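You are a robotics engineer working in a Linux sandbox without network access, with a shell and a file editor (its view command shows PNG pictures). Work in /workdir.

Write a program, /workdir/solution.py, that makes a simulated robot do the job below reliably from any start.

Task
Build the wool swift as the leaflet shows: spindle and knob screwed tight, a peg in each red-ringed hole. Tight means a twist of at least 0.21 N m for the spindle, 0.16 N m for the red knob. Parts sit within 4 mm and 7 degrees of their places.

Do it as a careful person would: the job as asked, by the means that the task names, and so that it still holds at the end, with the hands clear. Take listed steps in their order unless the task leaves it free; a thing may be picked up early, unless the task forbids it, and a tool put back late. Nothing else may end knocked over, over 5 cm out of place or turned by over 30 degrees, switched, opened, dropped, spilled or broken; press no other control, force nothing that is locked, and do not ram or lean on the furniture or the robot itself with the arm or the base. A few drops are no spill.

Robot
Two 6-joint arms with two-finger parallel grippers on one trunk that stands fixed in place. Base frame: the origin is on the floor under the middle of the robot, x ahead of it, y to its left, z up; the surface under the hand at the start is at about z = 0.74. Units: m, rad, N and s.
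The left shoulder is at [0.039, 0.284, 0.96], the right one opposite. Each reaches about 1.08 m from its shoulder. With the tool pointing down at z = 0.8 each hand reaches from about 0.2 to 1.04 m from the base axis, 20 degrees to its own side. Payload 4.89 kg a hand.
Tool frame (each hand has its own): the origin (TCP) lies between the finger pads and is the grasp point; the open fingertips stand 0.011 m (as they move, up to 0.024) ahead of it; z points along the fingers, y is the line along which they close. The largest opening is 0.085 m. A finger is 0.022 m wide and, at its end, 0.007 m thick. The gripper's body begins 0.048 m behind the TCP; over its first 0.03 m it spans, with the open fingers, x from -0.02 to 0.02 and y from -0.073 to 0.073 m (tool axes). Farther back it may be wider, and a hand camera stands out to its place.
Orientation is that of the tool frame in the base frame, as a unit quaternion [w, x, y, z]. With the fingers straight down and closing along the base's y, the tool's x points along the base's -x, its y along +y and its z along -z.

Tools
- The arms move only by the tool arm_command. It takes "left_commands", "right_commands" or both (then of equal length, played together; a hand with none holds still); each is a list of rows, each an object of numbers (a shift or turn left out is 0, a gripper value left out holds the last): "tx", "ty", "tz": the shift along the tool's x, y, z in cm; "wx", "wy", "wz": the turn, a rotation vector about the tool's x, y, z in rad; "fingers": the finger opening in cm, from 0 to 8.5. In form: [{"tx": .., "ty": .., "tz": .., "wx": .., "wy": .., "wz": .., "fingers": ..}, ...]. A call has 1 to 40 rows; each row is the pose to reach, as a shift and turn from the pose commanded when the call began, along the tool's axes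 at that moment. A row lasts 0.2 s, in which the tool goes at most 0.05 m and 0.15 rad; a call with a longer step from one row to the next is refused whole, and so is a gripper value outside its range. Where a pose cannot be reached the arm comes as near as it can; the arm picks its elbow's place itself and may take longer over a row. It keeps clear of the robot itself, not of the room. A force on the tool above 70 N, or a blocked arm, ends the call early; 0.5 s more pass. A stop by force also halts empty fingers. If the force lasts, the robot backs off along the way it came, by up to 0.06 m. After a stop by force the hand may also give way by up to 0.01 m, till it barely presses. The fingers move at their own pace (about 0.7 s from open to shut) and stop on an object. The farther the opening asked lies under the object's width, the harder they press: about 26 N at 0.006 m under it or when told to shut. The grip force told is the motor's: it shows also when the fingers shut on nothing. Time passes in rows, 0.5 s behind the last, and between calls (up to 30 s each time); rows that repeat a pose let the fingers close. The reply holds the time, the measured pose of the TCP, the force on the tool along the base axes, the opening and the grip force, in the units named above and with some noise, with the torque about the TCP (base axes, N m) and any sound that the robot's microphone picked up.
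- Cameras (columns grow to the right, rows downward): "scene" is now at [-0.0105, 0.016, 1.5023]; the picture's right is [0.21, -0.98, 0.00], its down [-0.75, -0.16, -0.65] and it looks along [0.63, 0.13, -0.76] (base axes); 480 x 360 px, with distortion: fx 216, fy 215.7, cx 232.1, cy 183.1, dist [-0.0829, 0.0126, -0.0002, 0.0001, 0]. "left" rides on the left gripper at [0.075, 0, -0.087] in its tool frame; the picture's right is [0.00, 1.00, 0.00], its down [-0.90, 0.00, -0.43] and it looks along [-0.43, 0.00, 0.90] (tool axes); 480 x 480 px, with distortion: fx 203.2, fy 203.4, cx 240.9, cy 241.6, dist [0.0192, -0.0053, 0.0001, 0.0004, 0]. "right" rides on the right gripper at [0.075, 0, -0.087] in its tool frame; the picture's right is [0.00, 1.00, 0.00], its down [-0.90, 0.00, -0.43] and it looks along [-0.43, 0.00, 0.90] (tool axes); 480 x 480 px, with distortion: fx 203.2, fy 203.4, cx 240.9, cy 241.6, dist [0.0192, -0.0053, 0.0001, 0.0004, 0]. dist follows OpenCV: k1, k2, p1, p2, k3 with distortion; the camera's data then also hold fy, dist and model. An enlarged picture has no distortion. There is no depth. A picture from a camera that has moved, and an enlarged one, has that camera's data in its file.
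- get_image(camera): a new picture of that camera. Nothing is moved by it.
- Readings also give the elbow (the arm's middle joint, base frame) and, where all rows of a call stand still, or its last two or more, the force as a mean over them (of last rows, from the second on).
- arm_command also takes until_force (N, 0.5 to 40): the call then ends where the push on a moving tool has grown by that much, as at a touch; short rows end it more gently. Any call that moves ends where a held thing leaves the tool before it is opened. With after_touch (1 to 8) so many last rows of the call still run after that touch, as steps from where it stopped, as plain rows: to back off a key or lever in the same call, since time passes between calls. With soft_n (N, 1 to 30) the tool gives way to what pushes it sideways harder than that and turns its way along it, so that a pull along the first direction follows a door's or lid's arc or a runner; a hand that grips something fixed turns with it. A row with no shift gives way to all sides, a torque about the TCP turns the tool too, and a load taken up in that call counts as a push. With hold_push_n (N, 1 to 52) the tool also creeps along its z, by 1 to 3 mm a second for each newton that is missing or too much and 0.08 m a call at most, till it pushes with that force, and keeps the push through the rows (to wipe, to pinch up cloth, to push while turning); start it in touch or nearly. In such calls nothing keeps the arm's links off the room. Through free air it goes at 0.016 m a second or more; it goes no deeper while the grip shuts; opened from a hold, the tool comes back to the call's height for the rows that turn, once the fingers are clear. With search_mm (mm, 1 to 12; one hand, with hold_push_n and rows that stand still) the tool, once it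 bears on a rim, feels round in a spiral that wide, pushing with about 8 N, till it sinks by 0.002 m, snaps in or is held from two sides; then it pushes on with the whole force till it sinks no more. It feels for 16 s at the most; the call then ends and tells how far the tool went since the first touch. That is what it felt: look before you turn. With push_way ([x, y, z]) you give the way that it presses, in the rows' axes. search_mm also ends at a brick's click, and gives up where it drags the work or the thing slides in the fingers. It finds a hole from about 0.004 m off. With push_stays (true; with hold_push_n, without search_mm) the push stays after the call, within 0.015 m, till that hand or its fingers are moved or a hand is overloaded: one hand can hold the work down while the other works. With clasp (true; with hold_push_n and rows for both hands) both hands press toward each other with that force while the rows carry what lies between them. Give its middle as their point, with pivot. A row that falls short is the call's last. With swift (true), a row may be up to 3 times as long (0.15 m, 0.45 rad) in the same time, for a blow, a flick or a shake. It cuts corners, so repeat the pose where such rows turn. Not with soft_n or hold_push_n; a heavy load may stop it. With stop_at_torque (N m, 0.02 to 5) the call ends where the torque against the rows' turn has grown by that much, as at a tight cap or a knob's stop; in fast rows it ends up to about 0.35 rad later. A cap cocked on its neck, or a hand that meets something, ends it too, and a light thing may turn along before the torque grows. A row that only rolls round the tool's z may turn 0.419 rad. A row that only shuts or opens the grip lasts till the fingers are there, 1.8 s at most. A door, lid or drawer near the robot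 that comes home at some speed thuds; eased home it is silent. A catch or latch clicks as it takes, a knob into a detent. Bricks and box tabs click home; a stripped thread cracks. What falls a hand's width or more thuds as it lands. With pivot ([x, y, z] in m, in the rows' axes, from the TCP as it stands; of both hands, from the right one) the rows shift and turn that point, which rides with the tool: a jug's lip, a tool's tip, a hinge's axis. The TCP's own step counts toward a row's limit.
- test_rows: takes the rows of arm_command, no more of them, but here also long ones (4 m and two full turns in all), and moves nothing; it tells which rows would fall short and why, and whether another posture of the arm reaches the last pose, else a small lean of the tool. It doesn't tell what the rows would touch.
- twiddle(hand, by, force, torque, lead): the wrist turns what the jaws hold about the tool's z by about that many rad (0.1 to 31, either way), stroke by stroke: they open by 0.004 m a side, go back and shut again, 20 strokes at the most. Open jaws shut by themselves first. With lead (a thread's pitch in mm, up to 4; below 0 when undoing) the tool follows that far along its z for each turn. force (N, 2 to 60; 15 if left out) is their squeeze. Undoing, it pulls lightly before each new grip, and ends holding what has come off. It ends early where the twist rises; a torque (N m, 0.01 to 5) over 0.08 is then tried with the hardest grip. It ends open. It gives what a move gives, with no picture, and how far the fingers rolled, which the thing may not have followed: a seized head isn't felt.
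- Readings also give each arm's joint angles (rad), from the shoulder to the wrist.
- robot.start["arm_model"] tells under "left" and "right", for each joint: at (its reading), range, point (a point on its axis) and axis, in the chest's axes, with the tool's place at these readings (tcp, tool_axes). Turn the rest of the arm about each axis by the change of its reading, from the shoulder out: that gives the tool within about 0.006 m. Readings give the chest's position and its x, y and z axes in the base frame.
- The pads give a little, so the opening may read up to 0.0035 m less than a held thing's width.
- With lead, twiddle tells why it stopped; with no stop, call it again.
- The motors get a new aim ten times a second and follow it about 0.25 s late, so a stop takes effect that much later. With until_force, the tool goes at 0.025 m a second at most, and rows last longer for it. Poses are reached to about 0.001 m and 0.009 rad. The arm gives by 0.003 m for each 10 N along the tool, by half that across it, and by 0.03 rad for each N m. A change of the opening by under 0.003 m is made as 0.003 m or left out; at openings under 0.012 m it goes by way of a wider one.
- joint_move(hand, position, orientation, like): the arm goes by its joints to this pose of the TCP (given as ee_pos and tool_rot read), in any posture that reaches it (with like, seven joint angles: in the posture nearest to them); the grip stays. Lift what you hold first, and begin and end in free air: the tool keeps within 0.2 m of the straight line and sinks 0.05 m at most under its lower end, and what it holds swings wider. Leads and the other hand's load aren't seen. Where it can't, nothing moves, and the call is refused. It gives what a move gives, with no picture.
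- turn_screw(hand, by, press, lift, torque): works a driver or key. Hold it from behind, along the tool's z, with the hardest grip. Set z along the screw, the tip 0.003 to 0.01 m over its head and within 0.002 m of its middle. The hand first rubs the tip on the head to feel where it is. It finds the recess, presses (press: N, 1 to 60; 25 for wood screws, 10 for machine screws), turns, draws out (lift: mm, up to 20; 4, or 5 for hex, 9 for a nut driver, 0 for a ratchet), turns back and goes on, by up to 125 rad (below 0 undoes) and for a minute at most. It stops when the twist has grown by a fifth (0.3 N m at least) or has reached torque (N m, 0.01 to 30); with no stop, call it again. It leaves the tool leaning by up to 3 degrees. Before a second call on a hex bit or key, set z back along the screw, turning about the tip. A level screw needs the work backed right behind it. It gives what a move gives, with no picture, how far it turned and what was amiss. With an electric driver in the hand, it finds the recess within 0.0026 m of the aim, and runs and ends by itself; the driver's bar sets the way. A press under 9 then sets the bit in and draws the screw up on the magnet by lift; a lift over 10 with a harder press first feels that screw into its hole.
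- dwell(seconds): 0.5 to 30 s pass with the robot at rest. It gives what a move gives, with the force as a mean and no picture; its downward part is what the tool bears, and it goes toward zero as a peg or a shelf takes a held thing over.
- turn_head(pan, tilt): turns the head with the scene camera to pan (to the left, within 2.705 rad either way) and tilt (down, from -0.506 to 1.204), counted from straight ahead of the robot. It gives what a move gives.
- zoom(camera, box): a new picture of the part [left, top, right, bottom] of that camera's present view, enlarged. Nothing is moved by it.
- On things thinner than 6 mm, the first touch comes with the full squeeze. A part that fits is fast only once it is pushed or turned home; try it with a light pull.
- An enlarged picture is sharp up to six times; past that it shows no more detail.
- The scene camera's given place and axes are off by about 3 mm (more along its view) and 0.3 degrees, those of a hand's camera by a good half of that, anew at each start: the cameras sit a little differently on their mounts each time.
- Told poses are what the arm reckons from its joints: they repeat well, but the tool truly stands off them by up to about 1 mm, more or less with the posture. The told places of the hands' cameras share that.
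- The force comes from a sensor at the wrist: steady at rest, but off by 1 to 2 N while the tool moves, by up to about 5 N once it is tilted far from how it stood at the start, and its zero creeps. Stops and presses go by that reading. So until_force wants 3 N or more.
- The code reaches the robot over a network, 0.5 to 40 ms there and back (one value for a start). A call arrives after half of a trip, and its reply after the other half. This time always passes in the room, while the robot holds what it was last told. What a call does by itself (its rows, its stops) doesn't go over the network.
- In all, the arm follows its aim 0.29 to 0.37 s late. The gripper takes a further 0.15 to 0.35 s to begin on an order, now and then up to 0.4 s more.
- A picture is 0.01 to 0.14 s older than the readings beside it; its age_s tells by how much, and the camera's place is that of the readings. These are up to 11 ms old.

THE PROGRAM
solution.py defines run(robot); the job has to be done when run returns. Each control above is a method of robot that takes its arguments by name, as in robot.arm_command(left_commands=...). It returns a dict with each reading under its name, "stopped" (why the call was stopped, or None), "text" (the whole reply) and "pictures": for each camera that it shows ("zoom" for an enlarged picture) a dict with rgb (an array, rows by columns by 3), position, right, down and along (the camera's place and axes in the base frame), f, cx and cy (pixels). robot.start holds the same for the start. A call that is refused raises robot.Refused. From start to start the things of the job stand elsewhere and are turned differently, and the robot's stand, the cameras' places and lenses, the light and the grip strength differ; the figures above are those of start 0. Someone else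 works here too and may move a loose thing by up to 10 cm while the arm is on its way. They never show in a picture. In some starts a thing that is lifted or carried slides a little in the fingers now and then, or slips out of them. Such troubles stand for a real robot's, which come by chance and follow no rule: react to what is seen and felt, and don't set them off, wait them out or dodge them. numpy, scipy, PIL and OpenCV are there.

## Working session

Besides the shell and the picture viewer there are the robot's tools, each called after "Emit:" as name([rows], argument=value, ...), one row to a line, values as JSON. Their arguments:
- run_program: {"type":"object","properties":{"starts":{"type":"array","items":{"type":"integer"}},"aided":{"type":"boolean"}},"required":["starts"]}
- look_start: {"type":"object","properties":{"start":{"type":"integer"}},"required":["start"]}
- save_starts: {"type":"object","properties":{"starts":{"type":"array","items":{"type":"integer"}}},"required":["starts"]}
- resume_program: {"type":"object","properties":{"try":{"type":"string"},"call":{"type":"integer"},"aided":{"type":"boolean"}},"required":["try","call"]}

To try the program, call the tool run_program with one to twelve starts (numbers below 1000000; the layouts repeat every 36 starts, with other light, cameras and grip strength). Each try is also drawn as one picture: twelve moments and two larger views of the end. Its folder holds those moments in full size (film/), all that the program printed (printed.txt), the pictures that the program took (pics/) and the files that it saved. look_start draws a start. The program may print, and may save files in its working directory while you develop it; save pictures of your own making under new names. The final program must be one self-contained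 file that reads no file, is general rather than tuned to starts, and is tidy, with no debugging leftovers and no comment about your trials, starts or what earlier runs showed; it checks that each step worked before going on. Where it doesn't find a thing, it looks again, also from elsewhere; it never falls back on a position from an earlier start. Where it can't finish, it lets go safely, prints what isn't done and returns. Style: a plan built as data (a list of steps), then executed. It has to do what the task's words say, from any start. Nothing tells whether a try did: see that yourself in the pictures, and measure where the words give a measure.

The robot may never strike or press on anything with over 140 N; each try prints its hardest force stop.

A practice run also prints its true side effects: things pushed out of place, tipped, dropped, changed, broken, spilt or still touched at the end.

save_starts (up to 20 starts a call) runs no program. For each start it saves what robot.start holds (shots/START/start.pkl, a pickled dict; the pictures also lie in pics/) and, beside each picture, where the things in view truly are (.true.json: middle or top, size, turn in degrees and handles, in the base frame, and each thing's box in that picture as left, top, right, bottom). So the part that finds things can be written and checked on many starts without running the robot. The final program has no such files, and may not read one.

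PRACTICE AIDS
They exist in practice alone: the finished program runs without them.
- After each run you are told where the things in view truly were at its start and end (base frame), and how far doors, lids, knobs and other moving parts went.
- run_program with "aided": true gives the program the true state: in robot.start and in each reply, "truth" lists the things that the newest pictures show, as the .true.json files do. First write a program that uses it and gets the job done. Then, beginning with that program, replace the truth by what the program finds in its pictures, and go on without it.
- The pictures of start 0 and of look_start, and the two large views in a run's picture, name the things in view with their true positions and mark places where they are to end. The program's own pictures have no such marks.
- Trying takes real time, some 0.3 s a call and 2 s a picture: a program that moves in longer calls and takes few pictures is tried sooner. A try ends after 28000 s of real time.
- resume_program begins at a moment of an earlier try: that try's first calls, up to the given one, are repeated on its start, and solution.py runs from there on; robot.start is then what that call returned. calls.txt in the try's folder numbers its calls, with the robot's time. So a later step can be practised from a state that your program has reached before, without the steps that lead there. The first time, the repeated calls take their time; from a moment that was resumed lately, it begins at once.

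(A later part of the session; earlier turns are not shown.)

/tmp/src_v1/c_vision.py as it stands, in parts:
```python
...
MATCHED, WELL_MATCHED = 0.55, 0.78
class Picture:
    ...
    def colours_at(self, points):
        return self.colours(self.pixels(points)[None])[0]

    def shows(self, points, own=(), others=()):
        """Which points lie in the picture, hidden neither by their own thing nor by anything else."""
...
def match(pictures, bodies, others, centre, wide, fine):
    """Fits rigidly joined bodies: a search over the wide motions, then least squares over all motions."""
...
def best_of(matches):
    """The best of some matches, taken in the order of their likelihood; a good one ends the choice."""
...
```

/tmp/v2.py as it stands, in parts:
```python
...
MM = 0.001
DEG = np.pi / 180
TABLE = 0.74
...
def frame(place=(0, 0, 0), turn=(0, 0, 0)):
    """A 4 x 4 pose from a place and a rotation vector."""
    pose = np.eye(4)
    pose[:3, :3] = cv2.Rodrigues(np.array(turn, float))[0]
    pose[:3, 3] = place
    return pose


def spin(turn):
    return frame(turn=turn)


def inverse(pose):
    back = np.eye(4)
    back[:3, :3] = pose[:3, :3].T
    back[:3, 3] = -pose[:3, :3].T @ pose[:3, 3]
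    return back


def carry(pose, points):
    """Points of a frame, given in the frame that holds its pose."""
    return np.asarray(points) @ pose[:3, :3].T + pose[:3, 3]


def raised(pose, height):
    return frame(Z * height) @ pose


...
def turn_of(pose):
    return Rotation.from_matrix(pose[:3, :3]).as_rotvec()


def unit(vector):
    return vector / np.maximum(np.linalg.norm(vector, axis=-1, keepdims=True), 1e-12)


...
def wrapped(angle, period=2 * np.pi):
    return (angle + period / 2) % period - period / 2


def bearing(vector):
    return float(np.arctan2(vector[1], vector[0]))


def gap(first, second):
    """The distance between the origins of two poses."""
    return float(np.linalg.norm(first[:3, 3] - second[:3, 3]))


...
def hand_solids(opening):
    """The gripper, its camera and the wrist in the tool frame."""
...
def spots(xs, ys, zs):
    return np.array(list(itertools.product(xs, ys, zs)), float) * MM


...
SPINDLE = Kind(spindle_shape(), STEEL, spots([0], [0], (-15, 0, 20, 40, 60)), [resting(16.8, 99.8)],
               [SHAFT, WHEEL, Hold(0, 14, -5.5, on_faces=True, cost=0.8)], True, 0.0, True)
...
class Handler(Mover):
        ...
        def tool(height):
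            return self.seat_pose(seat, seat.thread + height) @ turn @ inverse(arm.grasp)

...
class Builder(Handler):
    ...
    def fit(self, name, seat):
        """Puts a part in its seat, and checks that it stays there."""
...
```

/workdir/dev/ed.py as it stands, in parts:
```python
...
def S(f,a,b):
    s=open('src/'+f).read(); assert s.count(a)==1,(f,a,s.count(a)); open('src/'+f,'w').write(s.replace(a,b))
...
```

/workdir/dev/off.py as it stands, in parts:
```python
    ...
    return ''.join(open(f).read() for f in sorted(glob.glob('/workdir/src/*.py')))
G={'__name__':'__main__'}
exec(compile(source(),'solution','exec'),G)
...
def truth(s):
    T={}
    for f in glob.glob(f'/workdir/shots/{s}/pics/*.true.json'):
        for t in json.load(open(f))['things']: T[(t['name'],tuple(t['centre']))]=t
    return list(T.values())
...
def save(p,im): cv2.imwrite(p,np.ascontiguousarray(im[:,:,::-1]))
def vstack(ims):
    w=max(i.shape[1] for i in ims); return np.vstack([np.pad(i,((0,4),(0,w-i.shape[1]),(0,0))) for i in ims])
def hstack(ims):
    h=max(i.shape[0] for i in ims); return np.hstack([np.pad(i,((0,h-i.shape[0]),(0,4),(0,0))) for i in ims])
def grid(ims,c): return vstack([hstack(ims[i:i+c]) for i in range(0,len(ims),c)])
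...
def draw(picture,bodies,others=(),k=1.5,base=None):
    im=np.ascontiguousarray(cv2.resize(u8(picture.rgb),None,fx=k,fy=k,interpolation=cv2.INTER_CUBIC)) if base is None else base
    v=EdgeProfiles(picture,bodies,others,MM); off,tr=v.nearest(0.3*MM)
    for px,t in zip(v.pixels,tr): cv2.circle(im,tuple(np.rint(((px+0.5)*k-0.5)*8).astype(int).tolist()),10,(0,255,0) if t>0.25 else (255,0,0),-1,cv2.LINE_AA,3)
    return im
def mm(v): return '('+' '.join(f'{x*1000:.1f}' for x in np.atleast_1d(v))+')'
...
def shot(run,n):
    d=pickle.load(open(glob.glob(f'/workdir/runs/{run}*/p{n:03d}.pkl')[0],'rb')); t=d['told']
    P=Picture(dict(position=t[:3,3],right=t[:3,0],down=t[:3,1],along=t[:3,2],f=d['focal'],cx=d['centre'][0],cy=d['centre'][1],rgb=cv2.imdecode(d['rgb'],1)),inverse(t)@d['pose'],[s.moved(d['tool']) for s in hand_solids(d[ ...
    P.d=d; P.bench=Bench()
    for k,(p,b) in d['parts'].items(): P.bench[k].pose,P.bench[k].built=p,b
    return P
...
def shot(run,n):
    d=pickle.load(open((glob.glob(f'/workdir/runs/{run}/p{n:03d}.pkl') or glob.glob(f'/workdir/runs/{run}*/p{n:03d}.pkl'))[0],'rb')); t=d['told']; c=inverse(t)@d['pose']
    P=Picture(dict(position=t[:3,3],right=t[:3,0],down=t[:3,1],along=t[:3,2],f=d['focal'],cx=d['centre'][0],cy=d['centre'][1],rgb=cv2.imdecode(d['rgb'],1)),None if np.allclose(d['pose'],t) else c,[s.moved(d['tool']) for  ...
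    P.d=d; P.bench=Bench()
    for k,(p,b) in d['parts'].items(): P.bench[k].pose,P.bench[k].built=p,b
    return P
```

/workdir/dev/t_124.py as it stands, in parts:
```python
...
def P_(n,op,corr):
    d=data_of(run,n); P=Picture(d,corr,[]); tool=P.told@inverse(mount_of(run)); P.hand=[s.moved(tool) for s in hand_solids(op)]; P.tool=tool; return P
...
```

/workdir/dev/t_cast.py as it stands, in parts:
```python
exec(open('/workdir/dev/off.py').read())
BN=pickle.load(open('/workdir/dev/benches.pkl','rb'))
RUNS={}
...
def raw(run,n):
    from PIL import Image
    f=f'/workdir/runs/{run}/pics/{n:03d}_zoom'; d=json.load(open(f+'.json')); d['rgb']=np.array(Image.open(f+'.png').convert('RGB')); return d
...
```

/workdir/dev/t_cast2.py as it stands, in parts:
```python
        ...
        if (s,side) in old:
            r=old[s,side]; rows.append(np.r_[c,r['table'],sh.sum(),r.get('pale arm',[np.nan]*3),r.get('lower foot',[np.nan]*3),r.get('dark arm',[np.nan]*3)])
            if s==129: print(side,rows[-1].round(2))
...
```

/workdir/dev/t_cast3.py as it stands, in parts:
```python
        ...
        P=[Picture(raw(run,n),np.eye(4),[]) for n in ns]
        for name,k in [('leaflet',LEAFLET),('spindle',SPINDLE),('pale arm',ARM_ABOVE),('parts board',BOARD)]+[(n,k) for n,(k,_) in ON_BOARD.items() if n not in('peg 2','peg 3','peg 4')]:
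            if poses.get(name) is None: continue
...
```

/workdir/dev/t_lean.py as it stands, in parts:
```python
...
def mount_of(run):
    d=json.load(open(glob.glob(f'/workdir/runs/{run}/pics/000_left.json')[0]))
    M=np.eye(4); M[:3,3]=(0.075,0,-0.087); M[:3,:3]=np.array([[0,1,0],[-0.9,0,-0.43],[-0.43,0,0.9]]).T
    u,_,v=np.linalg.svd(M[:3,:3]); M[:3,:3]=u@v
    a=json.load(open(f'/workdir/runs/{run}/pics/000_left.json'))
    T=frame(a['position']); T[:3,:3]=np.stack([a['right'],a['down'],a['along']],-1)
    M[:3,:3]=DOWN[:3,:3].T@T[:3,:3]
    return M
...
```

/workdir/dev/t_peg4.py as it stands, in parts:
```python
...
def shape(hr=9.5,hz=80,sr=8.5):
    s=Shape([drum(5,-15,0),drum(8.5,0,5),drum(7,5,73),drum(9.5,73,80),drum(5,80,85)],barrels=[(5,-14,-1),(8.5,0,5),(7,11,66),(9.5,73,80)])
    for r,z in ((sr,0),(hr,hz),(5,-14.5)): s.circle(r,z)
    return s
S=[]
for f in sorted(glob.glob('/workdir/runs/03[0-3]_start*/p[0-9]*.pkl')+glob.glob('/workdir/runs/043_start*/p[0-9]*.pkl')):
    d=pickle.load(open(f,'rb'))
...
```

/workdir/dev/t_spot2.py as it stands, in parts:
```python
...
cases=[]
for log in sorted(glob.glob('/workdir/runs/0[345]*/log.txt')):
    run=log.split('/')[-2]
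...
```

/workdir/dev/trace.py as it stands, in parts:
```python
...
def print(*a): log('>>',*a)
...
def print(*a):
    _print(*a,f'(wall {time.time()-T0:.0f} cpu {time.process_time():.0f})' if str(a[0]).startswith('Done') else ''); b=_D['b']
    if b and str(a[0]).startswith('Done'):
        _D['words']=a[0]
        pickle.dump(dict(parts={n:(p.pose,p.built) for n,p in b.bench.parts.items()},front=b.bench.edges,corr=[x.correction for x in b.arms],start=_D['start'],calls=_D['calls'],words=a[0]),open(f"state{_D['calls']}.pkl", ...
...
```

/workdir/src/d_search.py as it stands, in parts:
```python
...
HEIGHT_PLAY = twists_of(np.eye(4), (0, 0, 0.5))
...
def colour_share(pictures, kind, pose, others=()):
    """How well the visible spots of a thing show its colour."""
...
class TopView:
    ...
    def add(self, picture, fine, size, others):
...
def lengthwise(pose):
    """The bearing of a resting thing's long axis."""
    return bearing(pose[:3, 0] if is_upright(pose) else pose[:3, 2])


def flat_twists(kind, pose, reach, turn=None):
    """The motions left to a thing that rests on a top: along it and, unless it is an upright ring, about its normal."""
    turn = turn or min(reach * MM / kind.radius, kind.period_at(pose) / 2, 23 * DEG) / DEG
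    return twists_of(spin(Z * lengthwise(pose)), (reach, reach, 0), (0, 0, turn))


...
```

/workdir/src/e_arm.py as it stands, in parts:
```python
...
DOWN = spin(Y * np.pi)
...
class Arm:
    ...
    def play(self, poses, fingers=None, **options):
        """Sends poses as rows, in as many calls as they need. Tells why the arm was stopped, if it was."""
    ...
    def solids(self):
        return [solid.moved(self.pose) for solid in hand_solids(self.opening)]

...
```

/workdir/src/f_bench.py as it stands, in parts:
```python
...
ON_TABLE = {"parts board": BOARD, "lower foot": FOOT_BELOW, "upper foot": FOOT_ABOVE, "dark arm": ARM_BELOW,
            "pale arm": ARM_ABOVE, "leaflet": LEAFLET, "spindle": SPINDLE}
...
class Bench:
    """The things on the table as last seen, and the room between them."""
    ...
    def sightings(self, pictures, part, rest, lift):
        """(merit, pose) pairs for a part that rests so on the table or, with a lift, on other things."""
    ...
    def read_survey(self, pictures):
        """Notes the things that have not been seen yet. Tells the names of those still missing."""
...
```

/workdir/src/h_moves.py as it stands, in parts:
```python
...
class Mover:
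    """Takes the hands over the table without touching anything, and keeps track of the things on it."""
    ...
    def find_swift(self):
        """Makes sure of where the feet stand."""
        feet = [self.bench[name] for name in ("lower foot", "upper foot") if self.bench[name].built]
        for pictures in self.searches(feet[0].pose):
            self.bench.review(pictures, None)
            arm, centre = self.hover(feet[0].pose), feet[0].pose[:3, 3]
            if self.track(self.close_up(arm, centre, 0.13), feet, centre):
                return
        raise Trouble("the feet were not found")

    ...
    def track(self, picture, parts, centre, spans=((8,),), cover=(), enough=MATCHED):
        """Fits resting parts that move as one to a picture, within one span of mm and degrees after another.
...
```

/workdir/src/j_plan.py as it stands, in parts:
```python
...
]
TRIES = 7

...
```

```bash
cd /workdir && cat dev/ed.py && cp -r src dev/src_v4 && cat > /tmp/e.py <<'EOF'
exec(open('/workdir/dev/ed.py').read())
S('c_vision.py','''MATCHED, WELL_MATCHED = 0.55, 0.78


class Picture:
    """A picture with its camera's pose, corrected once its mount is known, and the solids of the camera's hand."""

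    def __init__(self, data, correction, hand):
''','''MATCHED, WELL_MATCHED = 0.55, 0.78
TABLE_TINT = np.array([-0.09, 0.0, 0.07])


class Picture:
    """A picture with its camera's pose, corrected once its mount is known, and the solids of the camera's hand.
    The cast is the camera's error in log(colour / green); burnt-out whites do not have it."""

    def __init__(self, data, correction, hand, cast=0.0):
''')
S('c_vision.py','''        self.rgb = cv2.GaussianBlur(np.asarray(data["rgb"], np.float32) / 255, (0, 0), 0.8)
        self.hand = hand
''','''        rgb = cv2.GaussianBlur(np.asarray(data["rgb"], np.float32) / 255, (0, 0), 0.8)
        self.rgb = rgb * np.exp(-np.float32(cast) * np.minimum(10 * (1 - rgb.min(-1, keepdims=True)), 1))
        self.hand = hand
''')
S('c_vision.py','''        return shown


class EdgeProfiles:''','''        return shown

    def colour_cast(self):
        """The cast, judged by the table's top, which shows it a little more than the parts do."""
        top = spots(range(420, 950, 10), range(-300, 700, 10), [TABLE / MM])
        rgb = self.colours_at(top)[self.shows(top)] + 0.02
        return 0.8 * (np.median(np.log(rgb / rgb[:, 1:2]), 0) - TABLE_TINT) if len(rgb) > 500 else 0.0


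class EdgeProfiles:''')
S('e_arm.py','''        first = link.state["pictures"][side]
        self.lens = np.array([first["f"], first["cx"], first["cy"], *first["rgb"].shape[1::-1]], float)
        self.mount = inverse(self.pose) @ Picture(first, None, []).told
''','''        first = Picture(link.state["pictures"][side], None, self.solids())
        self.lens = np.r_[first.focal, first.centre, first.rgb.shape[1::-1]]
        self.mount, self.cast = inverse(self.pose) @ first.told, first.colour_cast()
''')
S('e_arm.py','return Picture(data, self.correction, self.solids())','return Picture(data, self.correction, self.solids(), self.cast)')
S('h_moves.py','''        first = parts[0]
        bodies, others = [(part.kind.shape, part.pose) for part in parts], [*self.bench.solids(*parts), *cover]
        searches = (np.vstack([flat_twists(first.kind, first.pose, *span), picture.doubt]) for span in spans)
        found = best_of(match([picture], bodies, others, centre, twists, HEIGHT_PLAY) for twists in searches)
        moved =''','''        def fit():
            bodies = [(part.kind.shape, part.pose) for part in parts]
            searches = (np.vstack([flat_twists(first.kind, first.pose, *span), picture.doubt]) for span in spans)
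            return best_of(match([picture], bodies, others, centre, twists, HEIGHT_PLAY) for twists in searches)

        first, others = parts[0], [*self.bench.solids(*parts), *cover]
        found = fit()
        if sum(not part.kind.is_round for part in parts) == 2:
            note_crossing(picture, parts, found.motion, others)
            found = fit()
        moved =''')
S('d_search.py','''def refit(pictures''','''def note_crossing(picture, parts, moved, others):
    """Notes the angle at which the first two parts cross, as their notches have play. All have moved as given."""
    turns = []
    for bar in parts[:2]:
        pose = moved @ bar.pose
        cover = [solid.moved(moved) for part in parts if part is not bar for solid in part.solids()]
        twists = flat_twists(bar.kind, pose, 2.5, 2.5)
        found = match([picture], [(bar.kind.shape, pose)], others + cover, pose[:3, 3], twists, HEIGHT_PLAY)
        if found.support < WELL_MATCHED:
            return
        turns.append(turn_of(found.motion)[2])
    parts[1].pose = parts[1].pose @ spin(Z * (turns[1] - turns[0]))


def refit(pictures''')
EOF
python3 /tmp/e.py
cat > dev/t_cross.py <<'EOF'
exec(open('/workdir/dev/off.py').read())
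import re,copy
OLD={'__name__':'old'}; exec(compile(''.join(open(f).read() for f in sorted(glob.glob('/workdir/dev/src_v4/*.py'))),'old','exec'),OLD)
last=[]
for ns in (G,OLD):
    def patched(f):
        def best(m):
            r=f(m); last.append(r); return r
        return best
    ns['best_of']=patched(ns['best_of'])
rows=[]
for d in sorted(glob.glob('/workdir/runs/0[3-5]*_start*')):
    run=d.split('/')[-1]
    if not glob.glob(d+'/log.txt') or len(glob.glob(d+'/p[0-9]*.pkl'))>130: continue
    seen=set()
    for line in open(d+'/log.txt'):
        m=re.search(r'track ov(\d+) (lower foot|upper foot|pale arm|dark arm) (OK|NO)',line)
        if not m or m[1] in seen: continue
        seen.add(m[1]); n=int(m[1])
        try: P=shot(run,n)
        except Exception: continue
        B=P.bench; first=m[2]
        mate={'lower foot':'upper foot','upper foot':'lower foot','pale arm':'dark arm','dark arm':'pale arm'}[first]
        if not (B[first].built and B[mate].built): continue
        if 'arm' in first and (P.d['held'] or '').startswith('peg'): continue
        if 'arm' in first and np.linalg.norm(P.d['tool'][:2,3]-B[first].pose[:2,3])>0.08: continue
        res=[]
        for ns in (OLD,G):
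            M=ns['Mover'].__new__(ns['Mover']); M.bench=ns['Bench']()
            for k,(p,b) in P.d['parts'].items(): M.bench[k].pose,M.bench[k].built=p,b
            if P.d['held']: M.bench[P.d['held']].pose=P.d['tool']@P.d['grasp']
            parts=[M.bench[first],M.bench[mate]]+([M.bench['spindle']] if B['spindle'].built and first!='upper foot' else [])
            t=time.process_time(); ok=M.track(P,parts,parts[0].pose[:3,3],((4,2),(4,20),(12,12))); t=time.process_time()-t
            T=[x for x in P.d['truth'] or [] if x['name']==first]
            e=np.linalg.norm(parts[0].pose[:2,3]-T[0]['centre'][:2])*1000 if T else np.nan
            res+=[last[-1].support,e,t]
            cross=wrapped(lengthwise(parts[1].pose)-lengthwise(parts[0].pose)-np.pi/2,np.pi)/DEG
        Tm=[x for x in P.d['truth'] or [] if x['name']==mate]
        tc=wrapped((Tm[0]['yaw']-T[0]['yaw']-90)*DEG,np.pi)/DEG if T and Tm else np.nan
        rows.append(['arm' in first]+res+[cross,tc])
        if res[3]<res[0]-0.08 or res[4]>res[1]+0.6: print(run,n,first,P.d['held'],np.round(rows[-1],2))
A=np.array(rows,float)
for k in (0,1):
    B=A[A[:,0]==k]; print('arms' if k else 'feet',len(B))
    for nm,i in (('old support',1),('new support',4),('old err',2),('new err',5),('old t',3),('new t',6),('cross',7)): print('  ',nm,np.nanpercentile(B[:,i],[0,1,5,25,50,75,95,99,100]).round(2))
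    print('   cross - truth',np.nanpercentile(B[:,7]-B[:,8],[0,1,5,50,95,99,100]).round(2))
EOF
timeout 560 python3 dev/t_cross.py
```

```text
import os; os.chdir('/workdir')
def S(f,a,b):
    s=open('src/'+f).read(); assert s.count(a)==1,(f,a,s.count(a)); open('src/'+f,'w').write(s.replace(a,b))
def B(f,a,b,new):
    s=open('src/'+f).read(); assert s.count(a)==1,(f,a,s.count(a)); i=s.index(a); j=s.index(b,i) if b else len(s); open('src/'+f,'w').write(s[:i]+new+s[j:])
030_start3 61 lower foot dark arm [0.   1.   2.08 0.08 0.9  2.05 0.26 0.55 1.  ]
032_start9 32 upper foot None [0.   0.98 0.21 0.07 0.89 0.11 0.24 0.58 0.  ]
037_start38 83 pale arm knob [1.   0.95 2.4  0.16 0.85 2.3  0.41 0.24 1.  ]
037_start38 93 pale arm knob [1.   0.97 2.91 0.16 0.84 2.66 0.42 0.32 1.  ]
045_start23 31 upper foot None [ 0.    0.92  1.53  0.06  0.83  1.41  0.21 -0.31  0.  ]
055_start22 63 lower foot bearing ring [0.   0.93 0.5  0.08 0.97 1.14 0.26 0.71 0.  ]
feet 364
   old support [0.44 0.64 0.69 0.76 0.86 0.93 0.99 1.   1.  ]
   new support [0.44 0.65 0.7  0.8  0.89 0.95 0.99 1.   1.  ]
   old err [0.21 0.33 0.63 1.15 1.5  1.89 2.61 3.12 3.55]
   new err [0.11 0.36 0.67 1.15 1.51 1.9  2.63 3.14 3.45]
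   old t [0.05 0.06 0.07 0.09 0.1  0.26 0.37 0.44 0.48]
   new t [0.15 0.2  0.22 0.25 0.3  0.5  0.81 0.92 1.01]
   cross [-0.8  -0.59 -0.31 -0.02  0.03  0.27  0.76  0.96  1.56]
   cross - truth [-1.28 -1.04 -0.71  0.    0.74  1.01  2.56]
arms 248
   old support [0.69 0.74 0.78 0.86 0.93 0.98 1.   1.   1.  ]
   new support [0.69 0.77 0.8  0.94 0.97 0.99 1.   1.   1.  ]
   old err [0.18 0.32 0.55 0.84 1.18 1.51 2.12 2.77 3.15]
   new err [0.2  0.33 0.55 0.89 1.15 1.49 2.11 2.65 2.84]
   old t [0.03 0.05 0.07 0.07 0.08 0.09 0.18 0.26 0.29]
   new t [0.1  0.12 0.13 0.24 0.26 0.28 0.41 0.52 0.56]
   cross [-0.98 -0.93 -0.88 -0.3  -0.03  0.08  0.8   1.03  1.16]
   cross - truth [-1.   -0.95 -0.71  0.    0.75  0.98  1.  ]
```

```bash
cd /workdir && cat > /tmp/p.py <<'EOF'
s=open('/workdir/dev/t_cross.py').read()
s=s.replace("for ns in (OLD,G):\n            M=","for ns in (G,):\n            M=").replace("if 'arm' in first and (P","if 'arm' in first: continue\n        if 'arm' in first and (P")
a=s.index("        Tm=")
s=s[:a]+'''        rows.append((res[0],run,n,first,P.d['held'],round(cross,2),draw(P,[(p.kind.shape,p.pose) for p in parts],M.bench.solids(*parts),1.0) if res[0]<0.75 else None))
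rows.sort(key=lambda r:r[0])
for r in rows[:24]: print(round(r[0],2),*r[1:-1])
save('/tmp/m.png',grid([r[-1] for r in rows[:24:4]],3))
'''
exec(s)
EOF
timeout 560 python3 /tmp/p.py
```

```text
0.44 030_start3 30 upper foot None 0.0
0.64 030_start2 115 lower foot None -0.0
0.64 031_start6 73 lower foot None -0.01
0.64 032_start9 29 upper foot None -0.0
0.65 045_start22 35 upper foot None -0.0
0.66 043_start43 33 lower foot None 0.0
0.66 030_start2 100 lower foot None 0.38
0.66 033_start14 44 lower foot None -0.0
0.67 037_start38 32 upper foot None -0.0
0.68 031_start4 45 lower foot None -0.0
0.68 031_start5 36 lower foot None 0.21
0.69 030_start3 43 lower foot None 0.6
0.69 032_start13 36 lower foot None -0.0
0.69 030_start2 66 lower foot None -0.0
0.69 030_start2 110 lower foot None -0.0
0.69 031_start5 29 upper foot None -0.0
0.7 033_start17 35 upper foot None -0.0
0.7 043_start43 38 lower foot spacer -0.09
0.7 032_start8 52 lower foot None -0.0
0.7 037_start38 39 lower foot None 0.18
0.7 030_start2 61 lower foot None -0.0
0.7 031_start5 35 lower foot spacer 0.11
0.7 031_start7 59 lower foot None 0.04
0.7 055_start22 29 upper foot None -0.0
```

View /tmp/m.png

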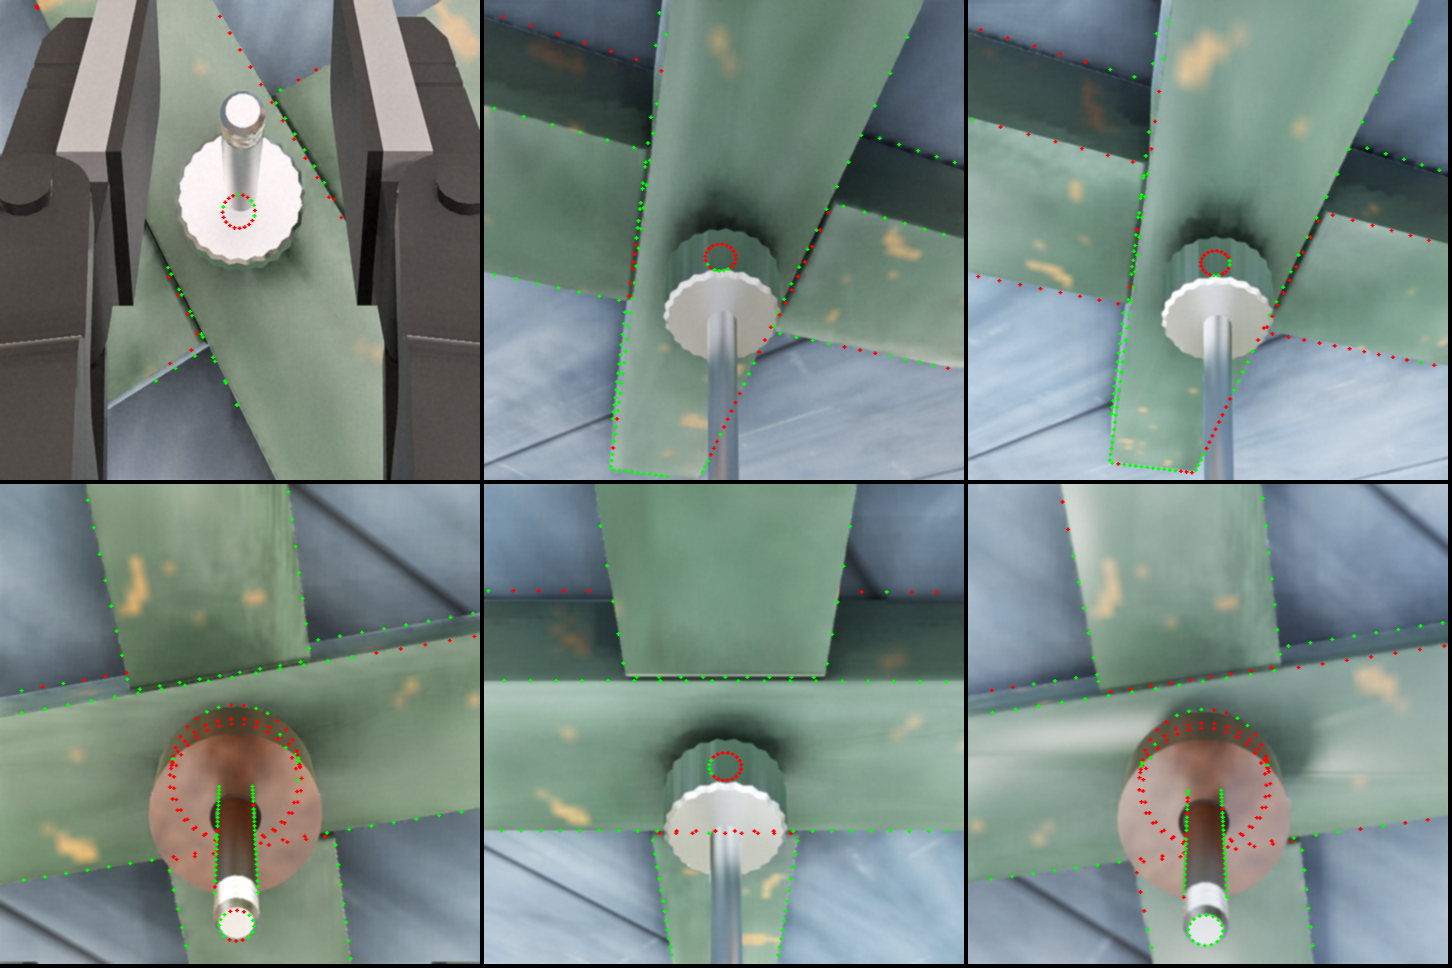

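```bash
cd /workdir && cat > dev/t_124c.py <<'EOF'
exec(open('/workdir/dev/t_124.py').read().split("for n in (37")[0])
foot,C=pickle.load(open('/tmp/124.pkl','rb'))
last=[]; f0=G['best_of']
def best(m): r=f0(m); last.append(r); return r
G['best_of']=best
for n in (230,262,317,344):
  for dx,dy,da in ((0,0,0),(1,-1,0.7),(-1,1.5,-0.7)):
    P=P_(n,0.036,C[0]); M=Mover.__new__(Mover); M.bench=B=Bench()
    lo=frame((0.5416+dx*MM,0.1305+dy*MM,0.753),Z*DEG*(da-1.2))
    load=frame(carry(P.tool,(0.0325,0,0.0165)))@frame(turn=Z*bearing(P.tool[:3,0]))
    for k,p in (('lower foot',lo),('upper foot',lo@spin(Z*np.pi/2)),('spindle',raised(lo,0.02)),('spacer',raised(lo,0.038)),('bearing ring',raised(lo,0.0535))): B[k].pose,B[k].built=p,True
    B['dark arm'].pose=load; parts=[B[k] for k in ('lower foot','upper foot','spindle')]
    last.clear(); ok=M.track(P,parts,lo[:3,3],((4,2),(4,20),(12,12)))
    print(n,ok,[round(x.support,2) for x in last],mm(parts[0].pose[:2,3]),round((lengthwise(parts[1].pose)-lengthwise(parts[0].pose))/DEG,2))
EOF
python3 dev/t_124c.py
cat > dev/t_wb.py <<'EOF'
exec(open('/workdir/dev/t_cast.py').read().split("if __name__")[0])
part_=int(sys.argv[1])
def cast(run,name):
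    f=f'/workdir/runs/{run}/pics/000_{name}'; d=json.load(open(f+'.json')); d['rgb']=np.array(Image.open(f+'.png').convert('RGB'))
    P=Picture(d,None,[]); tool=frame(P.told[:3,3]-carry(DOWN,(0.075,0,-0.087)))@DOWN; P.hand=[x.moved(tool) for x in hand_solids(0.085)]
    return P.colour_cast()
exec(open('/workdir/dev/t_lean.py').read().split('\n',1)[1].split("def pic")[0])
for s,run in sorted(RUNS.items())[part_::2]:
    M=mount_of(run); M[:3,3]=(0.075,0,-0.087); P=[]
    for name,ns in (('left',(4,5,7,8)),('right',(12,13,16,17))):
        c=cast(run,name)
        for n in ns:
            p=Picture(raw(run,n),None,[],c); tool=p.told@inverse(M); p.hand=[x.moved(tool) for x in hand_solids(0.085)]; P.append(p)
    B=Bench(); miss=B.read_survey(P); T=BN[s%36][0]
    bad=[(n,mm(B[n].pose[:3,3]-T[n][:3,3])) for n in B.parts if B[n].pose is not None and T.get(n) is not None and gap(B[n].pose,T[n])>0.012]
    cs=[colour_share(P,B[n].kind,B[n].pose,B.solids(B[n])) if B[n].pose is not None else -1 for n in ON_TABLE]
    print(s,miss,bad,np.round(B.edges,2),np.round(cs,2),flush=True)
EOF
(timeout 570 python3 dev/t_wb.py 0 > /tmp/wb0.txt 2>&1 & timeout 570 python3 dev/t_wb.py 1 > /tmp/wb1.txt 2>&1; wait); sort -n /tmp/wb0.txt /tmp/wb1.txt
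```

```text
230 True [0.64, 0.93] (541.5 130.1) 90.95
230 True [0.69, 0.93] (541.5 130.1) 90.93
230 True [0.46, 0.93] (541.5 130.2) 90.94
262 True [0.73, 0.91] (541.2 129.9) 90.96
262 True [0.74, 0.91] (541.2 129.9) 90.96
262 True [0.75, 0.91] (541.2 129.9) 90.95
317 True [0.77, 0.92] (541.4 129.9) 91.02
317 True [0.77, 0.92] (541.4 129.9) 91.02
317 True [0.79, 0.92] (541.4 129.9) 91.01
344 True [0.72, 0.95] (541.3 130.2) 91.05
344 True [0.69, 0.95] (541.3 130.2) 91.05
344 True [0.64, 0.93] (541.3 130.2) 90.98
0 [] [] [ 0.36 -0.51  0.79] [1.   0.92 0.94 1.   1.   0.98 1.  ]
2 [] [] [ 0.36 -0.52  0.79] [0.99 0.94 0.91 0.8  1.   0.98 1.  ]
3 [] [] [ 0.31 -0.46  0.85] [1.   0.91 0.95 1.   1.   1.   1.  ]
4 [] [] [ 0.31 -0.47  0.84] [1.   0.92 0.95 1.   1.   0.98 1.  ]
5 [] [] [ 0.36 -0.46  0.85] [1.   0.97 0.93 1.   1.   0.98 1.  ]
6 [] [] [ 0.35 -0.42  0.9 ] [1.   0.92 0.96 1.   1.   0.98 1.  ]
7 [] [('spindle', '(161.9 -120.7 0.0)')] [ 0.41 -0.41  0.89] [1.   0.92 0.95 1.   1.   1.   1.  ]
8 [] [] [ 0.29 -0.46  0.85] [0.99 0.89 0.94 1.   1.   0.95 1.  ]
9 [] [] [ 0.29 -0.57  0.75] [1.   0.92 0.95 0.99 1.   0.99 1.  ]
10 [] [('leaflet', '(-2.3 56.4 0.0)')] [ 0.35 -0.42  0.89] [1.   0.93 0.94 0.97 1.   1.   1.  ]
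11 [] [] [ 0.31 -0.52  0.79] [1.   0.87 0.95 0.82 0.44 1.   1.  ]
12 [] [] [ 0.4  -0.37  0.95] [1.   0.94 0.97 1.   0.93 1.   0.97]
13 [] [] [ 0.31 -0.37  0.95] [1.   0.89 0.97 1.   1.   0.99 1.  ]
14 [] [] [ 0.29 -0.47  0.84] [0.99 0.84 0.92 0.91 0.99 1.   1.  ]
15 [] [] [ 0.35 -0.41  0.9 ] [1.   0.98 0.96 1.   1.   0.76 1.  ]
16 [] [] [ 0.31 -0.52  0.79] [0.99 0.93 0.96 0.98 1.   0.95 1.  ]
17 [] [] [ 0.31 -0.42  0.89] [1.   0.9  0.94 0.98 1.   0.91 1.  ]
18 [] [] [ 0.29 -0.56  0.75] [1.   0.96 0.94 1.   1.   0.97 1.  ]
19 [] [] [ 0.29 -0.42  0.9 ] [0.74 0.88 0.92 0.87 0.92 1.   1.  ]
20 [] [] [ 0.29 -0.42  0.89] [1.   0.91 0.94 1.   1.   0.95 1.  ]
21 [] [] [ 0.36 -0.46  0.85] [0.99 0.94 0.96 1.   0.88 1.   1.  ]
22 [] [] [ 0.35 -0.41  0.9 ] [1.   0.94 0.92 1.   1.   1.   1.  ]
23 [] [] [ 0.36 -0.56  0.74] [1.   0.91 0.91 1.   1.   1.   1.  ]
24 [] [] [ 0.29 -0.41  0.9 ] [1.   0.92 0.91 1.   1.   0.97 1.  ]
25 [] [] [ 0.29 -0.52  0.8 ] [1.   0.95 0.95 0.98 1.   0.97 1.  ]
26 [] [] [ 0.36 -0.37  0.94] [1.   0.9  0.95 1.   1.   1.   1.  ]
27 [] [] [ 0.36 -0.52  0.8 ] [1.   0.91 0.94 0.96 1.   1.   1.  ]
28 [] [] [ 0.41 -0.46  0.85] [1.   0.86 0.95 1.   1.   1.   1.  ]
29 [] [] [ 0.29 -0.42  0.89] [1.   0.92 0.95 0.97 1.   0.97 1.  ]
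30 [] [] [ 0.3  -0.56  0.75] [1.   0.89 0.93 0.91 1.   0.97 1.  ]
31 [] [] [ 0.4  -0.42  0.89] [0.98 0.91 0.92 1.   1.   0.94 1.  ]
32 [] [] [ 0.41 -0.36  0.94] [1.   0.9  0.89 1.   1.   1.   1.  ]
33 [] [] [ 0.36 -0.37  0.94] [1.   0.95 0.97 1.   1.   0.95 1.  ]
34 [] [] [ 0.31 -0.37  0.94] [0.92 0.9  0.92 1.   1.   1.   1.  ]
35 [] [] [ 0.45 -0.47  0.85] [0.92 0.92 0.94 0.75 1.   0.98 1.  ]
37 [] [] [ 0.36 -0.42  0.89] [0.94 0.92 0.96 0.97 1.   1.   1.  ]
38 [] [] [ 0.36 -0.52  0.8 ] [1.   0.95 0.87 0.99 1.   1.   1.  ]
43 [] [] [ 0.41 -0.41  0.89] [0.97 0.93 0.95 0.84 1.   1.   1.  ]
46 [] [] [ 0.36 -0.41  0.89] [0.99 0.93 0.96 0.99 1.   0.88 1.  ]
47 [] [] [ 0.31 -0.51  0.8 ] [0.79 0.89 0.93 0.76 1.   1.   1.  ]
48 [] [] [ 0.4  -0.37  0.94] [1.   0.92 0.95 1.   1.   1.   1.  ]
55 [] [] [ 0.29 -0.42  0.89] [1.   0.9  0.97 1.   1.   1.   1.  ]
59 [] [] [ 0.36 -0.56  0.75] [1.   0.92 0.94 0.99 1.   0.99 1.  ]
66 [] [] [ 0.31 -0.57  0.75] [1.   0.92 0.96 0.98 1.   0.78 1.  ]
69 [] [] [ 0.36 -0.37  0.94] [0.98 0.93 0.95 1.   1.   1.   1.  ]
70 [] [] [ 0.31 -0.37  0.94] [1.   0.94 0.94 1.   1.   0.9  1.  ]
71 [] [('leaflet', '(-8.8 37.4 0.0)')] [ 0.45 -0.46  0.84] [1.   0.92 0.93 1.   1.   1.   1.  ]
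72 [] [] [ 0.35 -0.52  0.79] [0.92 0.9  0.93 0.99 1.   1.   1.  ]
74 [] [] [ 0.36 -0.52  0.8 ] [1.   0.93 0.94 0.97 1.   0.98 1.  ]
109 [] [] [ 0.35 -0.42  0.89] [0.99 0.86 0.96 0.99 1.   1.   1.  ]
111 [] [] [ 0.31 -0.46  0.85] [0.95 0.88 0.93 0.96 0.81 1.   1.  ]
112 [] [] [ 0.31 -0.46  0.84] [1.   0.9  0.95 1.   1.   1.   1.  ]
113 [] [] [ 0.35 -0.47  0.84] [1.   0.9  0.86 0.85 1.   1.   1.  ]
114 [] [] [ 0.36 -0.42  0.89] [0.99 0.94 0.93 1.   1.   1.   1.  ]
115 [] [] [ 0.4  -0.42  0.89] [0.89 0.96 0.93 0.63 1.   1.   0.96]
116 [] [] [ 0.29 -0.47  0.85] [1.   0.85 0.94 1.   0.99 0.82 1.  ]
117 [] [] [ 0.29 -0.57  0.75] [0.99 0.92 0.97 0.82 0.76 1.   1.  ]
118 [] [('leaflet', '(-6.0 60.9 0.0)')] [ 0.35 -0.42  0.89] [0.92 0.93 0.91 0.78 1.   1.   1.  ]
121 [] [] [ 0.31 -0.37  0.94] [1.   0.94 0.96 1.   1.   1.   1.  ]
122 [] [] [ 0.29 -0.47  0.84] [1.   0.87 0.9  1.   0.95 0.98 1.  ]
123 [] [] [ 0.36 -0.42  0.89] [0.97 0.96 0.91 0.95 1.   1.   1.  ]
```

```bash
cd /workdir && diff -r dev/src_v4 src | grep -c '^[<>]'; sed -i 's/^for s,run in sorted(RUNS.items())\[part_::2\]:/for s,run in [(s,RUNS[s]) for s in map(int,sys.argv[2:])]:/' dev/t_wb.py && (timeout 500 python3 dev/t_wb.py 0 124 125 126 128 129 132 7 > /tmp/wb0.txt 2>&1 & timeout 500 python3 dev/t_wb.py 1 134 135 136 137 139 140 43 > /tmp/wb1.txt 2>&1; wait); sort -n /tmp/wb0.txt /tmp/wb1.txt; python3 - <<'EOF'
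exec(open('/workdir/dev/t_cast.py').read().split("if __name__")[0])
print(RUNS[7],BN[7][0]['spindle'][:3,3],[t['centre'] for t in truth(7) if t['name']=='spindle'])
EOF
grep -i "spindle" runs/031_start7/log.txt | head -8
```

```text
51
7 [] [('spindle', '(161.9 -120.7 0.0)')] [ 0.41 -0.41  0.89] [1.   0.92 0.95 1.   1.   1.   1.  ]
43 [] [] [ 0.41 -0.41  0.89] [0.97 0.93 0.95 0.84 1.   1.   1.  ]
124 [] [] [ 0.31 -0.52  0.8 ] [0.95 0.94 0.81 0.98 1.   1.   1.  ]
125 [] [] [ 0.31 -0.41  0.89] [0.92 0.92 0.95 0.98 1.   0.95 1.  ]
126 [] [] [ 0.29 -0.56  0.75] [1.   0.9  0.92 1.   1.   1.   0.97]
128 [] [] [ 0.29 -0.41  0.89] [1.   0.94 0.93 1.   1.   1.   1.  ]
129 [] [('spindle', '(-36.9 -3.7 0.0)')] [ 0.36 -0.47  0.85] [1.   0.93 0.96 1.   1.   0.82 1.  ]
132 [] [] [ 0.29 -0.42  0.89] [1.   0.94 0.9  1.   1.   0.91 1.  ]
134 [] [] [ 0.36 -0.37  0.94] [1.   0.92 0.97 1.   1.   1.   1.  ]
135 [] [] [ 0.36 -0.52  0.8 ] [1.   0.93 0.97 0.92 1.   0.94 1.  ]
136 [] [] [ 0.4  -0.47  0.85] [1.   0.8  0.95 1.   1.   0.98 1.  ]
137 [] [] [ 0.29 -0.42  0.9 ] [0.89 0.91 0.94 0.9  0.99 0.99 1.  ]
139 [] [] [ 0.4  -0.42  0.9 ] [1.   0.9  0.92 1.   1.   0.96 1.  ]
140 [] [] [ 0.41 -0.37  0.95] [0.88 0.9  0.9  0.8  1.   1.   1.  ]
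031_start7 [0.8688 0.1415 0.7568] [[0.884, 0.163, 0.753]]
[23 56s]   MOVED spindle (88.3 -44.4 0.0) (0.4)
[72 169s]   plan spindle l w14/30 lean10 yaw-91 [0.669 0.447 0.757] VIA [0.62 0.25]
[74 179s]   track ov031 spindle NO 0.16/109 (-3.5 8.0 0.0) (-5.2) err(-190.2 283.7 -0.5) tilt100 colour 0.00
[74 179s] >> Looking for the spindle. 
[80 190s]   plan spindle l w14/30 lean10 yaw-93 [0.588 0.45  0.757] VIA [0.57 0.25]
[82 199s]   track ov036 spindle NO 0.34/101 (18.9 6.3 0.1) (-3.3) err(-271.2 285.8 -0.5) tilt100 colour 0.00
[82 199s]   plan spindle l w14/30 lean10 yaw-91 [0.625 0.448 0.757] VIA [0.57 0.25]
[84 206s]   track ov037 spindle NO 0.46/132 (-0.6 6.8 0.0) (5.4) err(-283.7 285.9 -0.5) tilt100 colour 0.00
```

```bash
cd /workdir && cat > dev/t_wb2.py <<'EOF'
src=open('/workdir/dev/t_wb.py').read(); sys_=__import__('sys'); sys_.argv=['',0]; exec(src)
ims=[]
for s in (7,129):
  run=RUNS[s]; T=BN[s%36][0]
  print(s,'true',T['spindle'][:3,3],[t['centre'] for t in truth(s) if t['name']=='spindle'])
  for use in (0,1):
    M=mount_of(run); M[:3,3]=(0.075,0,-0.087); P=[]
    for name,ns in (('left',(4,5,7,8)),('right',(12,13,16,17))):
        c=cast(run,name)*use
        for n in ns:
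            p=Picture(raw(run,n),None,[],c); tool=p.told@inverse(M); p.hand=[x.moved(tool) for x in hand_solids(0.085)]; P.append(p)
    B=Bench(); B.read_survey(P); sp=B['spindle']; got=sp.pose; sp.pose=None
    print(' wb',use,'leaflet',None if B['leaflet'].pose is None else B['leaflet'].pose[:3,3],[(round(m,2),p[:2,3].round(3).tolist(),round(lengthwise(p)/DEG)) for m,p in B.sightings(P,sp,SPINDLE.rests[0],0)])
    if use:
        best=max(P,key=lambda p:p.shows(carry(T['spindle'],SPINDLE.spots)).mean()*unit(p.eye-T['spindle'][:3,3])[2])
        ims.append(draw(best,[(SPINDLE.shape,got)],[],1.4))
save('/tmp/m.png',hstack(ims))
EOF
timeout 500 python3 dev/t_wb2.py
```

```text
7 true [0.8688 0.1415 0.7568] [[0.884, 0.163, 0.753]]
 wb 0 leaflet [ 1.0408 -0.1026  0.74  ] [(np.float64(0.41), [0.863, 0.148], 42), (np.float64(0.42), [0.684, 0.562], 2), (np.float64(0.45), [1.031, 0.021], 94), (np.float64(0.32), [0.938, 0.879], 2)]
 wb 1 leaflet [ 1.0408 -0.1026  0.74  ] [(np.float64(0.42), [0.863, 0.148], 42), (np.float64(0.42), [0.684, 0.562], 2), (np.float64(0.46), [1.031, 0.021], 94), (np.float64(0.32), [0.938, 0.879], 2)]
129 true [0.6417 0.2083 0.7568] [[0.612, 0.19, 0.752]]
 wb 0 leaflet [ 1.0054 -0.1718  0.74  ] [(np.float64(0.48), [0.589, 0.19], 17), (np.float64(0.35), [0.746, -0.479], -6), (np.float64(0.57), [0.605, 0.205], 2), (np.float64(0.47), [0.992, -0.278], 85)]
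 wb 1 leaflet [ 1.0054 -0.1718  0.74  ] [(np.float64(0.53), [0.589, 0.191], 17), (np.float64(0.56), [0.605, 0.205], 2), (np.float64(0.45), [0.992, -0.278], 85), (np.float64(0.41), [0.995, -0.106], -89)]
```

View /tmp/m.png

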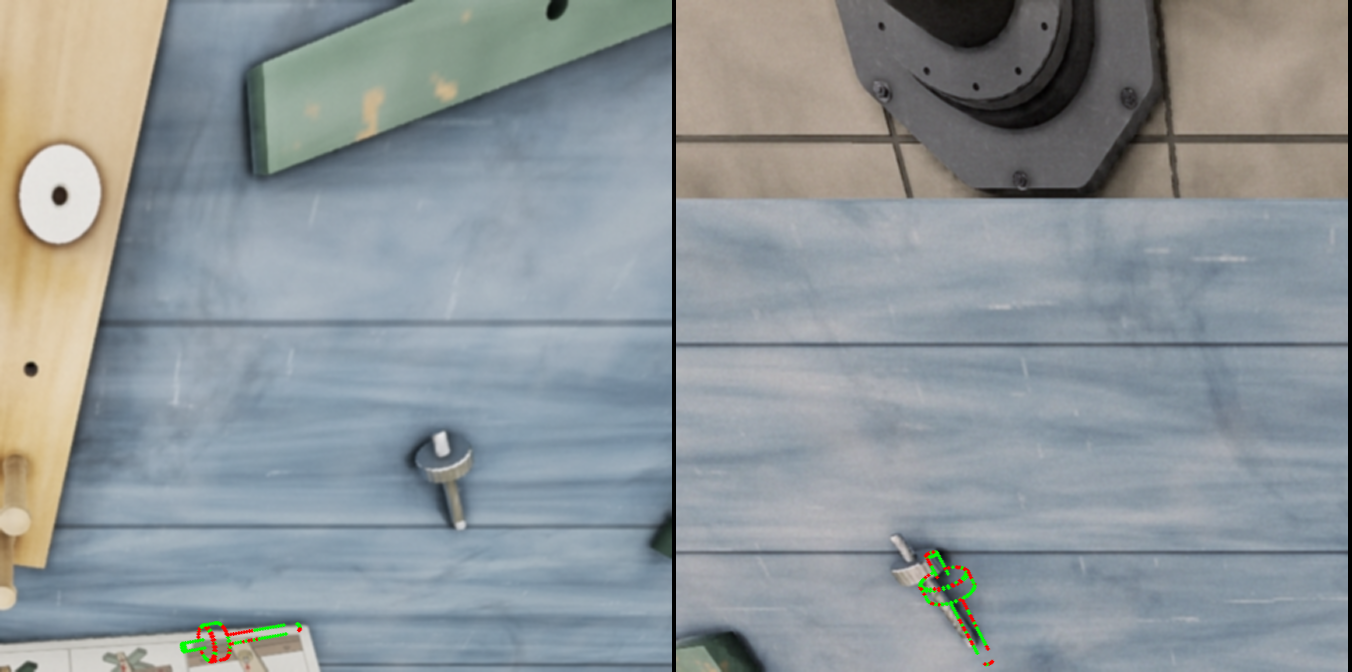

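```bash
cd /workdir && sed -i 's/^TRIES = 7/TRIES = 10/' src/j_plan.py && cat src/*.py > solution.py && python3 dev/lint.py | grep -v "unused local"; awk 'length>120' solution.py; diff dev/solution_v4.py solution.py; cp solution.py dev/solution_v5.py
```

```text
unknown attributes ['Refused', 'start', 'x']
long lines 0 of 2226
455a456
> TABLE_TINT = np.array([-0.09, 0.0, 0.07])
459c460,461
<     """A picture with its camera's pose, corrected once its mount is known, and the solids of the camera's hand."""
---
>     """A picture with its camera's pose, corrected once its mount is known, and the solids of the camera's hand.
>     The cast is the camera's error in log(colour / green); burnt-out whites do not have it."""
461c463
<     def __init__(self, data, correction, hand):
---
>     def __init__(self, data, correction, hand, cast=0.0):
468c470,471
<         self.rgb = cv2.GaussianBlur(np.asarray(data["rgb"], np.float32) / 255, (0, 0), 0.8)
---
>         rgb = cv2.GaussianBlur(np.asarray(data["rgb"], np.float32) / 255, (0, 0), 0.8)
>         self.rgb = rgb * np.exp(-np.float32(cast) * np.minimum(10 * (1 - rgb.min(-1, keepdims=True)), 1))
496a500,505
>     def colour_cast(self):
>         """The cast, judged by the table's top, which shows it a little more than the parts do."""
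>         top = spots(range(420, 950, 10), range(-300, 700, 10), [TABLE / MM])
>         rgb = self.colours_at(top)[self.shows(top)] + 0.02
>         return 0.8 * (np.median(np.log(rgb / rgb[:, 1:2]), 0) - TABLE_TINT) if len(rgb) > 500 else 0.0
> 
815a825,838
> def note_crossing(picture, parts, moved, others):
>     """Notes the angle at which the first two parts cross, as their notches have play. All have moved as given."""
>     turns = []
>     for bar in parts[:2]:
>         pose = moved @ bar.pose
>         cover = [solid.moved(moved) for part in parts if part is not bar for solid in part.solids()]
>         twists = flat_twists(bar.kind, pose, 2.5, 2.5)
>         found = match([picture], [(bar.kind.shape, pose)], others + cover, pose[:3, 3], twists, HEIGHT_PLAY)
>         if found.support < WELL_MATCHED:
>             return
>         turns.append(turn_of(found.motion)[2])
>     parts[1].pose = parts[1].pose @ spin(Z * (turns[1] - turns[0]))
> 
> 
869,871c892,894
<         first = link.state["pictures"][side]
<         self.lens = np.array([first["f"], first["cx"], first["cy"], *first["rgb"].shape[1::-1]], float)
<         self.mount = inverse(self.pose) @ Picture(first, None, []).told
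---
>         first = Picture(link.state["pictures"][side], None, self.solids())
>         self.lens = np.r_[first.focal, first.centre, first.rgb.shape[1::-1]]
>         self.mount, self.cast = inverse(self.pose) @ first.told, first.colour_cast()
1051c1074
<         return Picture(data, self.correction, self.solids())
---
>         return Picture(data, self.correction, self.solids(), self.cast)
1715,1718c1738,1747
<         first = parts[0]
<         bodies, others = [(part.kind.shape, part.pose) for part in parts], [*self.bench.solids(*parts), *cover]
<         searches = (np.vstack([flat_twists(first.kind, first.pose, *span), picture.doubt]) for span in spans)
<         found = best_of(match([picture], bodies, others, centre, twists, HEIGHT_PLAY) for twists in searches)
---
>         def fit():
>             bodies = [(part.kind.shape, part.pose) for part in parts]
>             searches = (np.vstack([flat_twists(first.kind, first.pose, *span), picture.doubt]) for span in spans)
>             return best_of(match([picture], bodies, others, centre, twists, HEIGHT_PLAY) for twists in searches)
> 
>         first, others = parts[0], [*self.bench.solids(*parts), *cover]
>         found = fit()
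>         if sum(not part.kind.is_round for part in parts) == 2:
>             note_crossing(picture, parts, found.motion, others)
>             found = fit()
2180c2209
< TRIES = 7
---
> TRIES = 10
```

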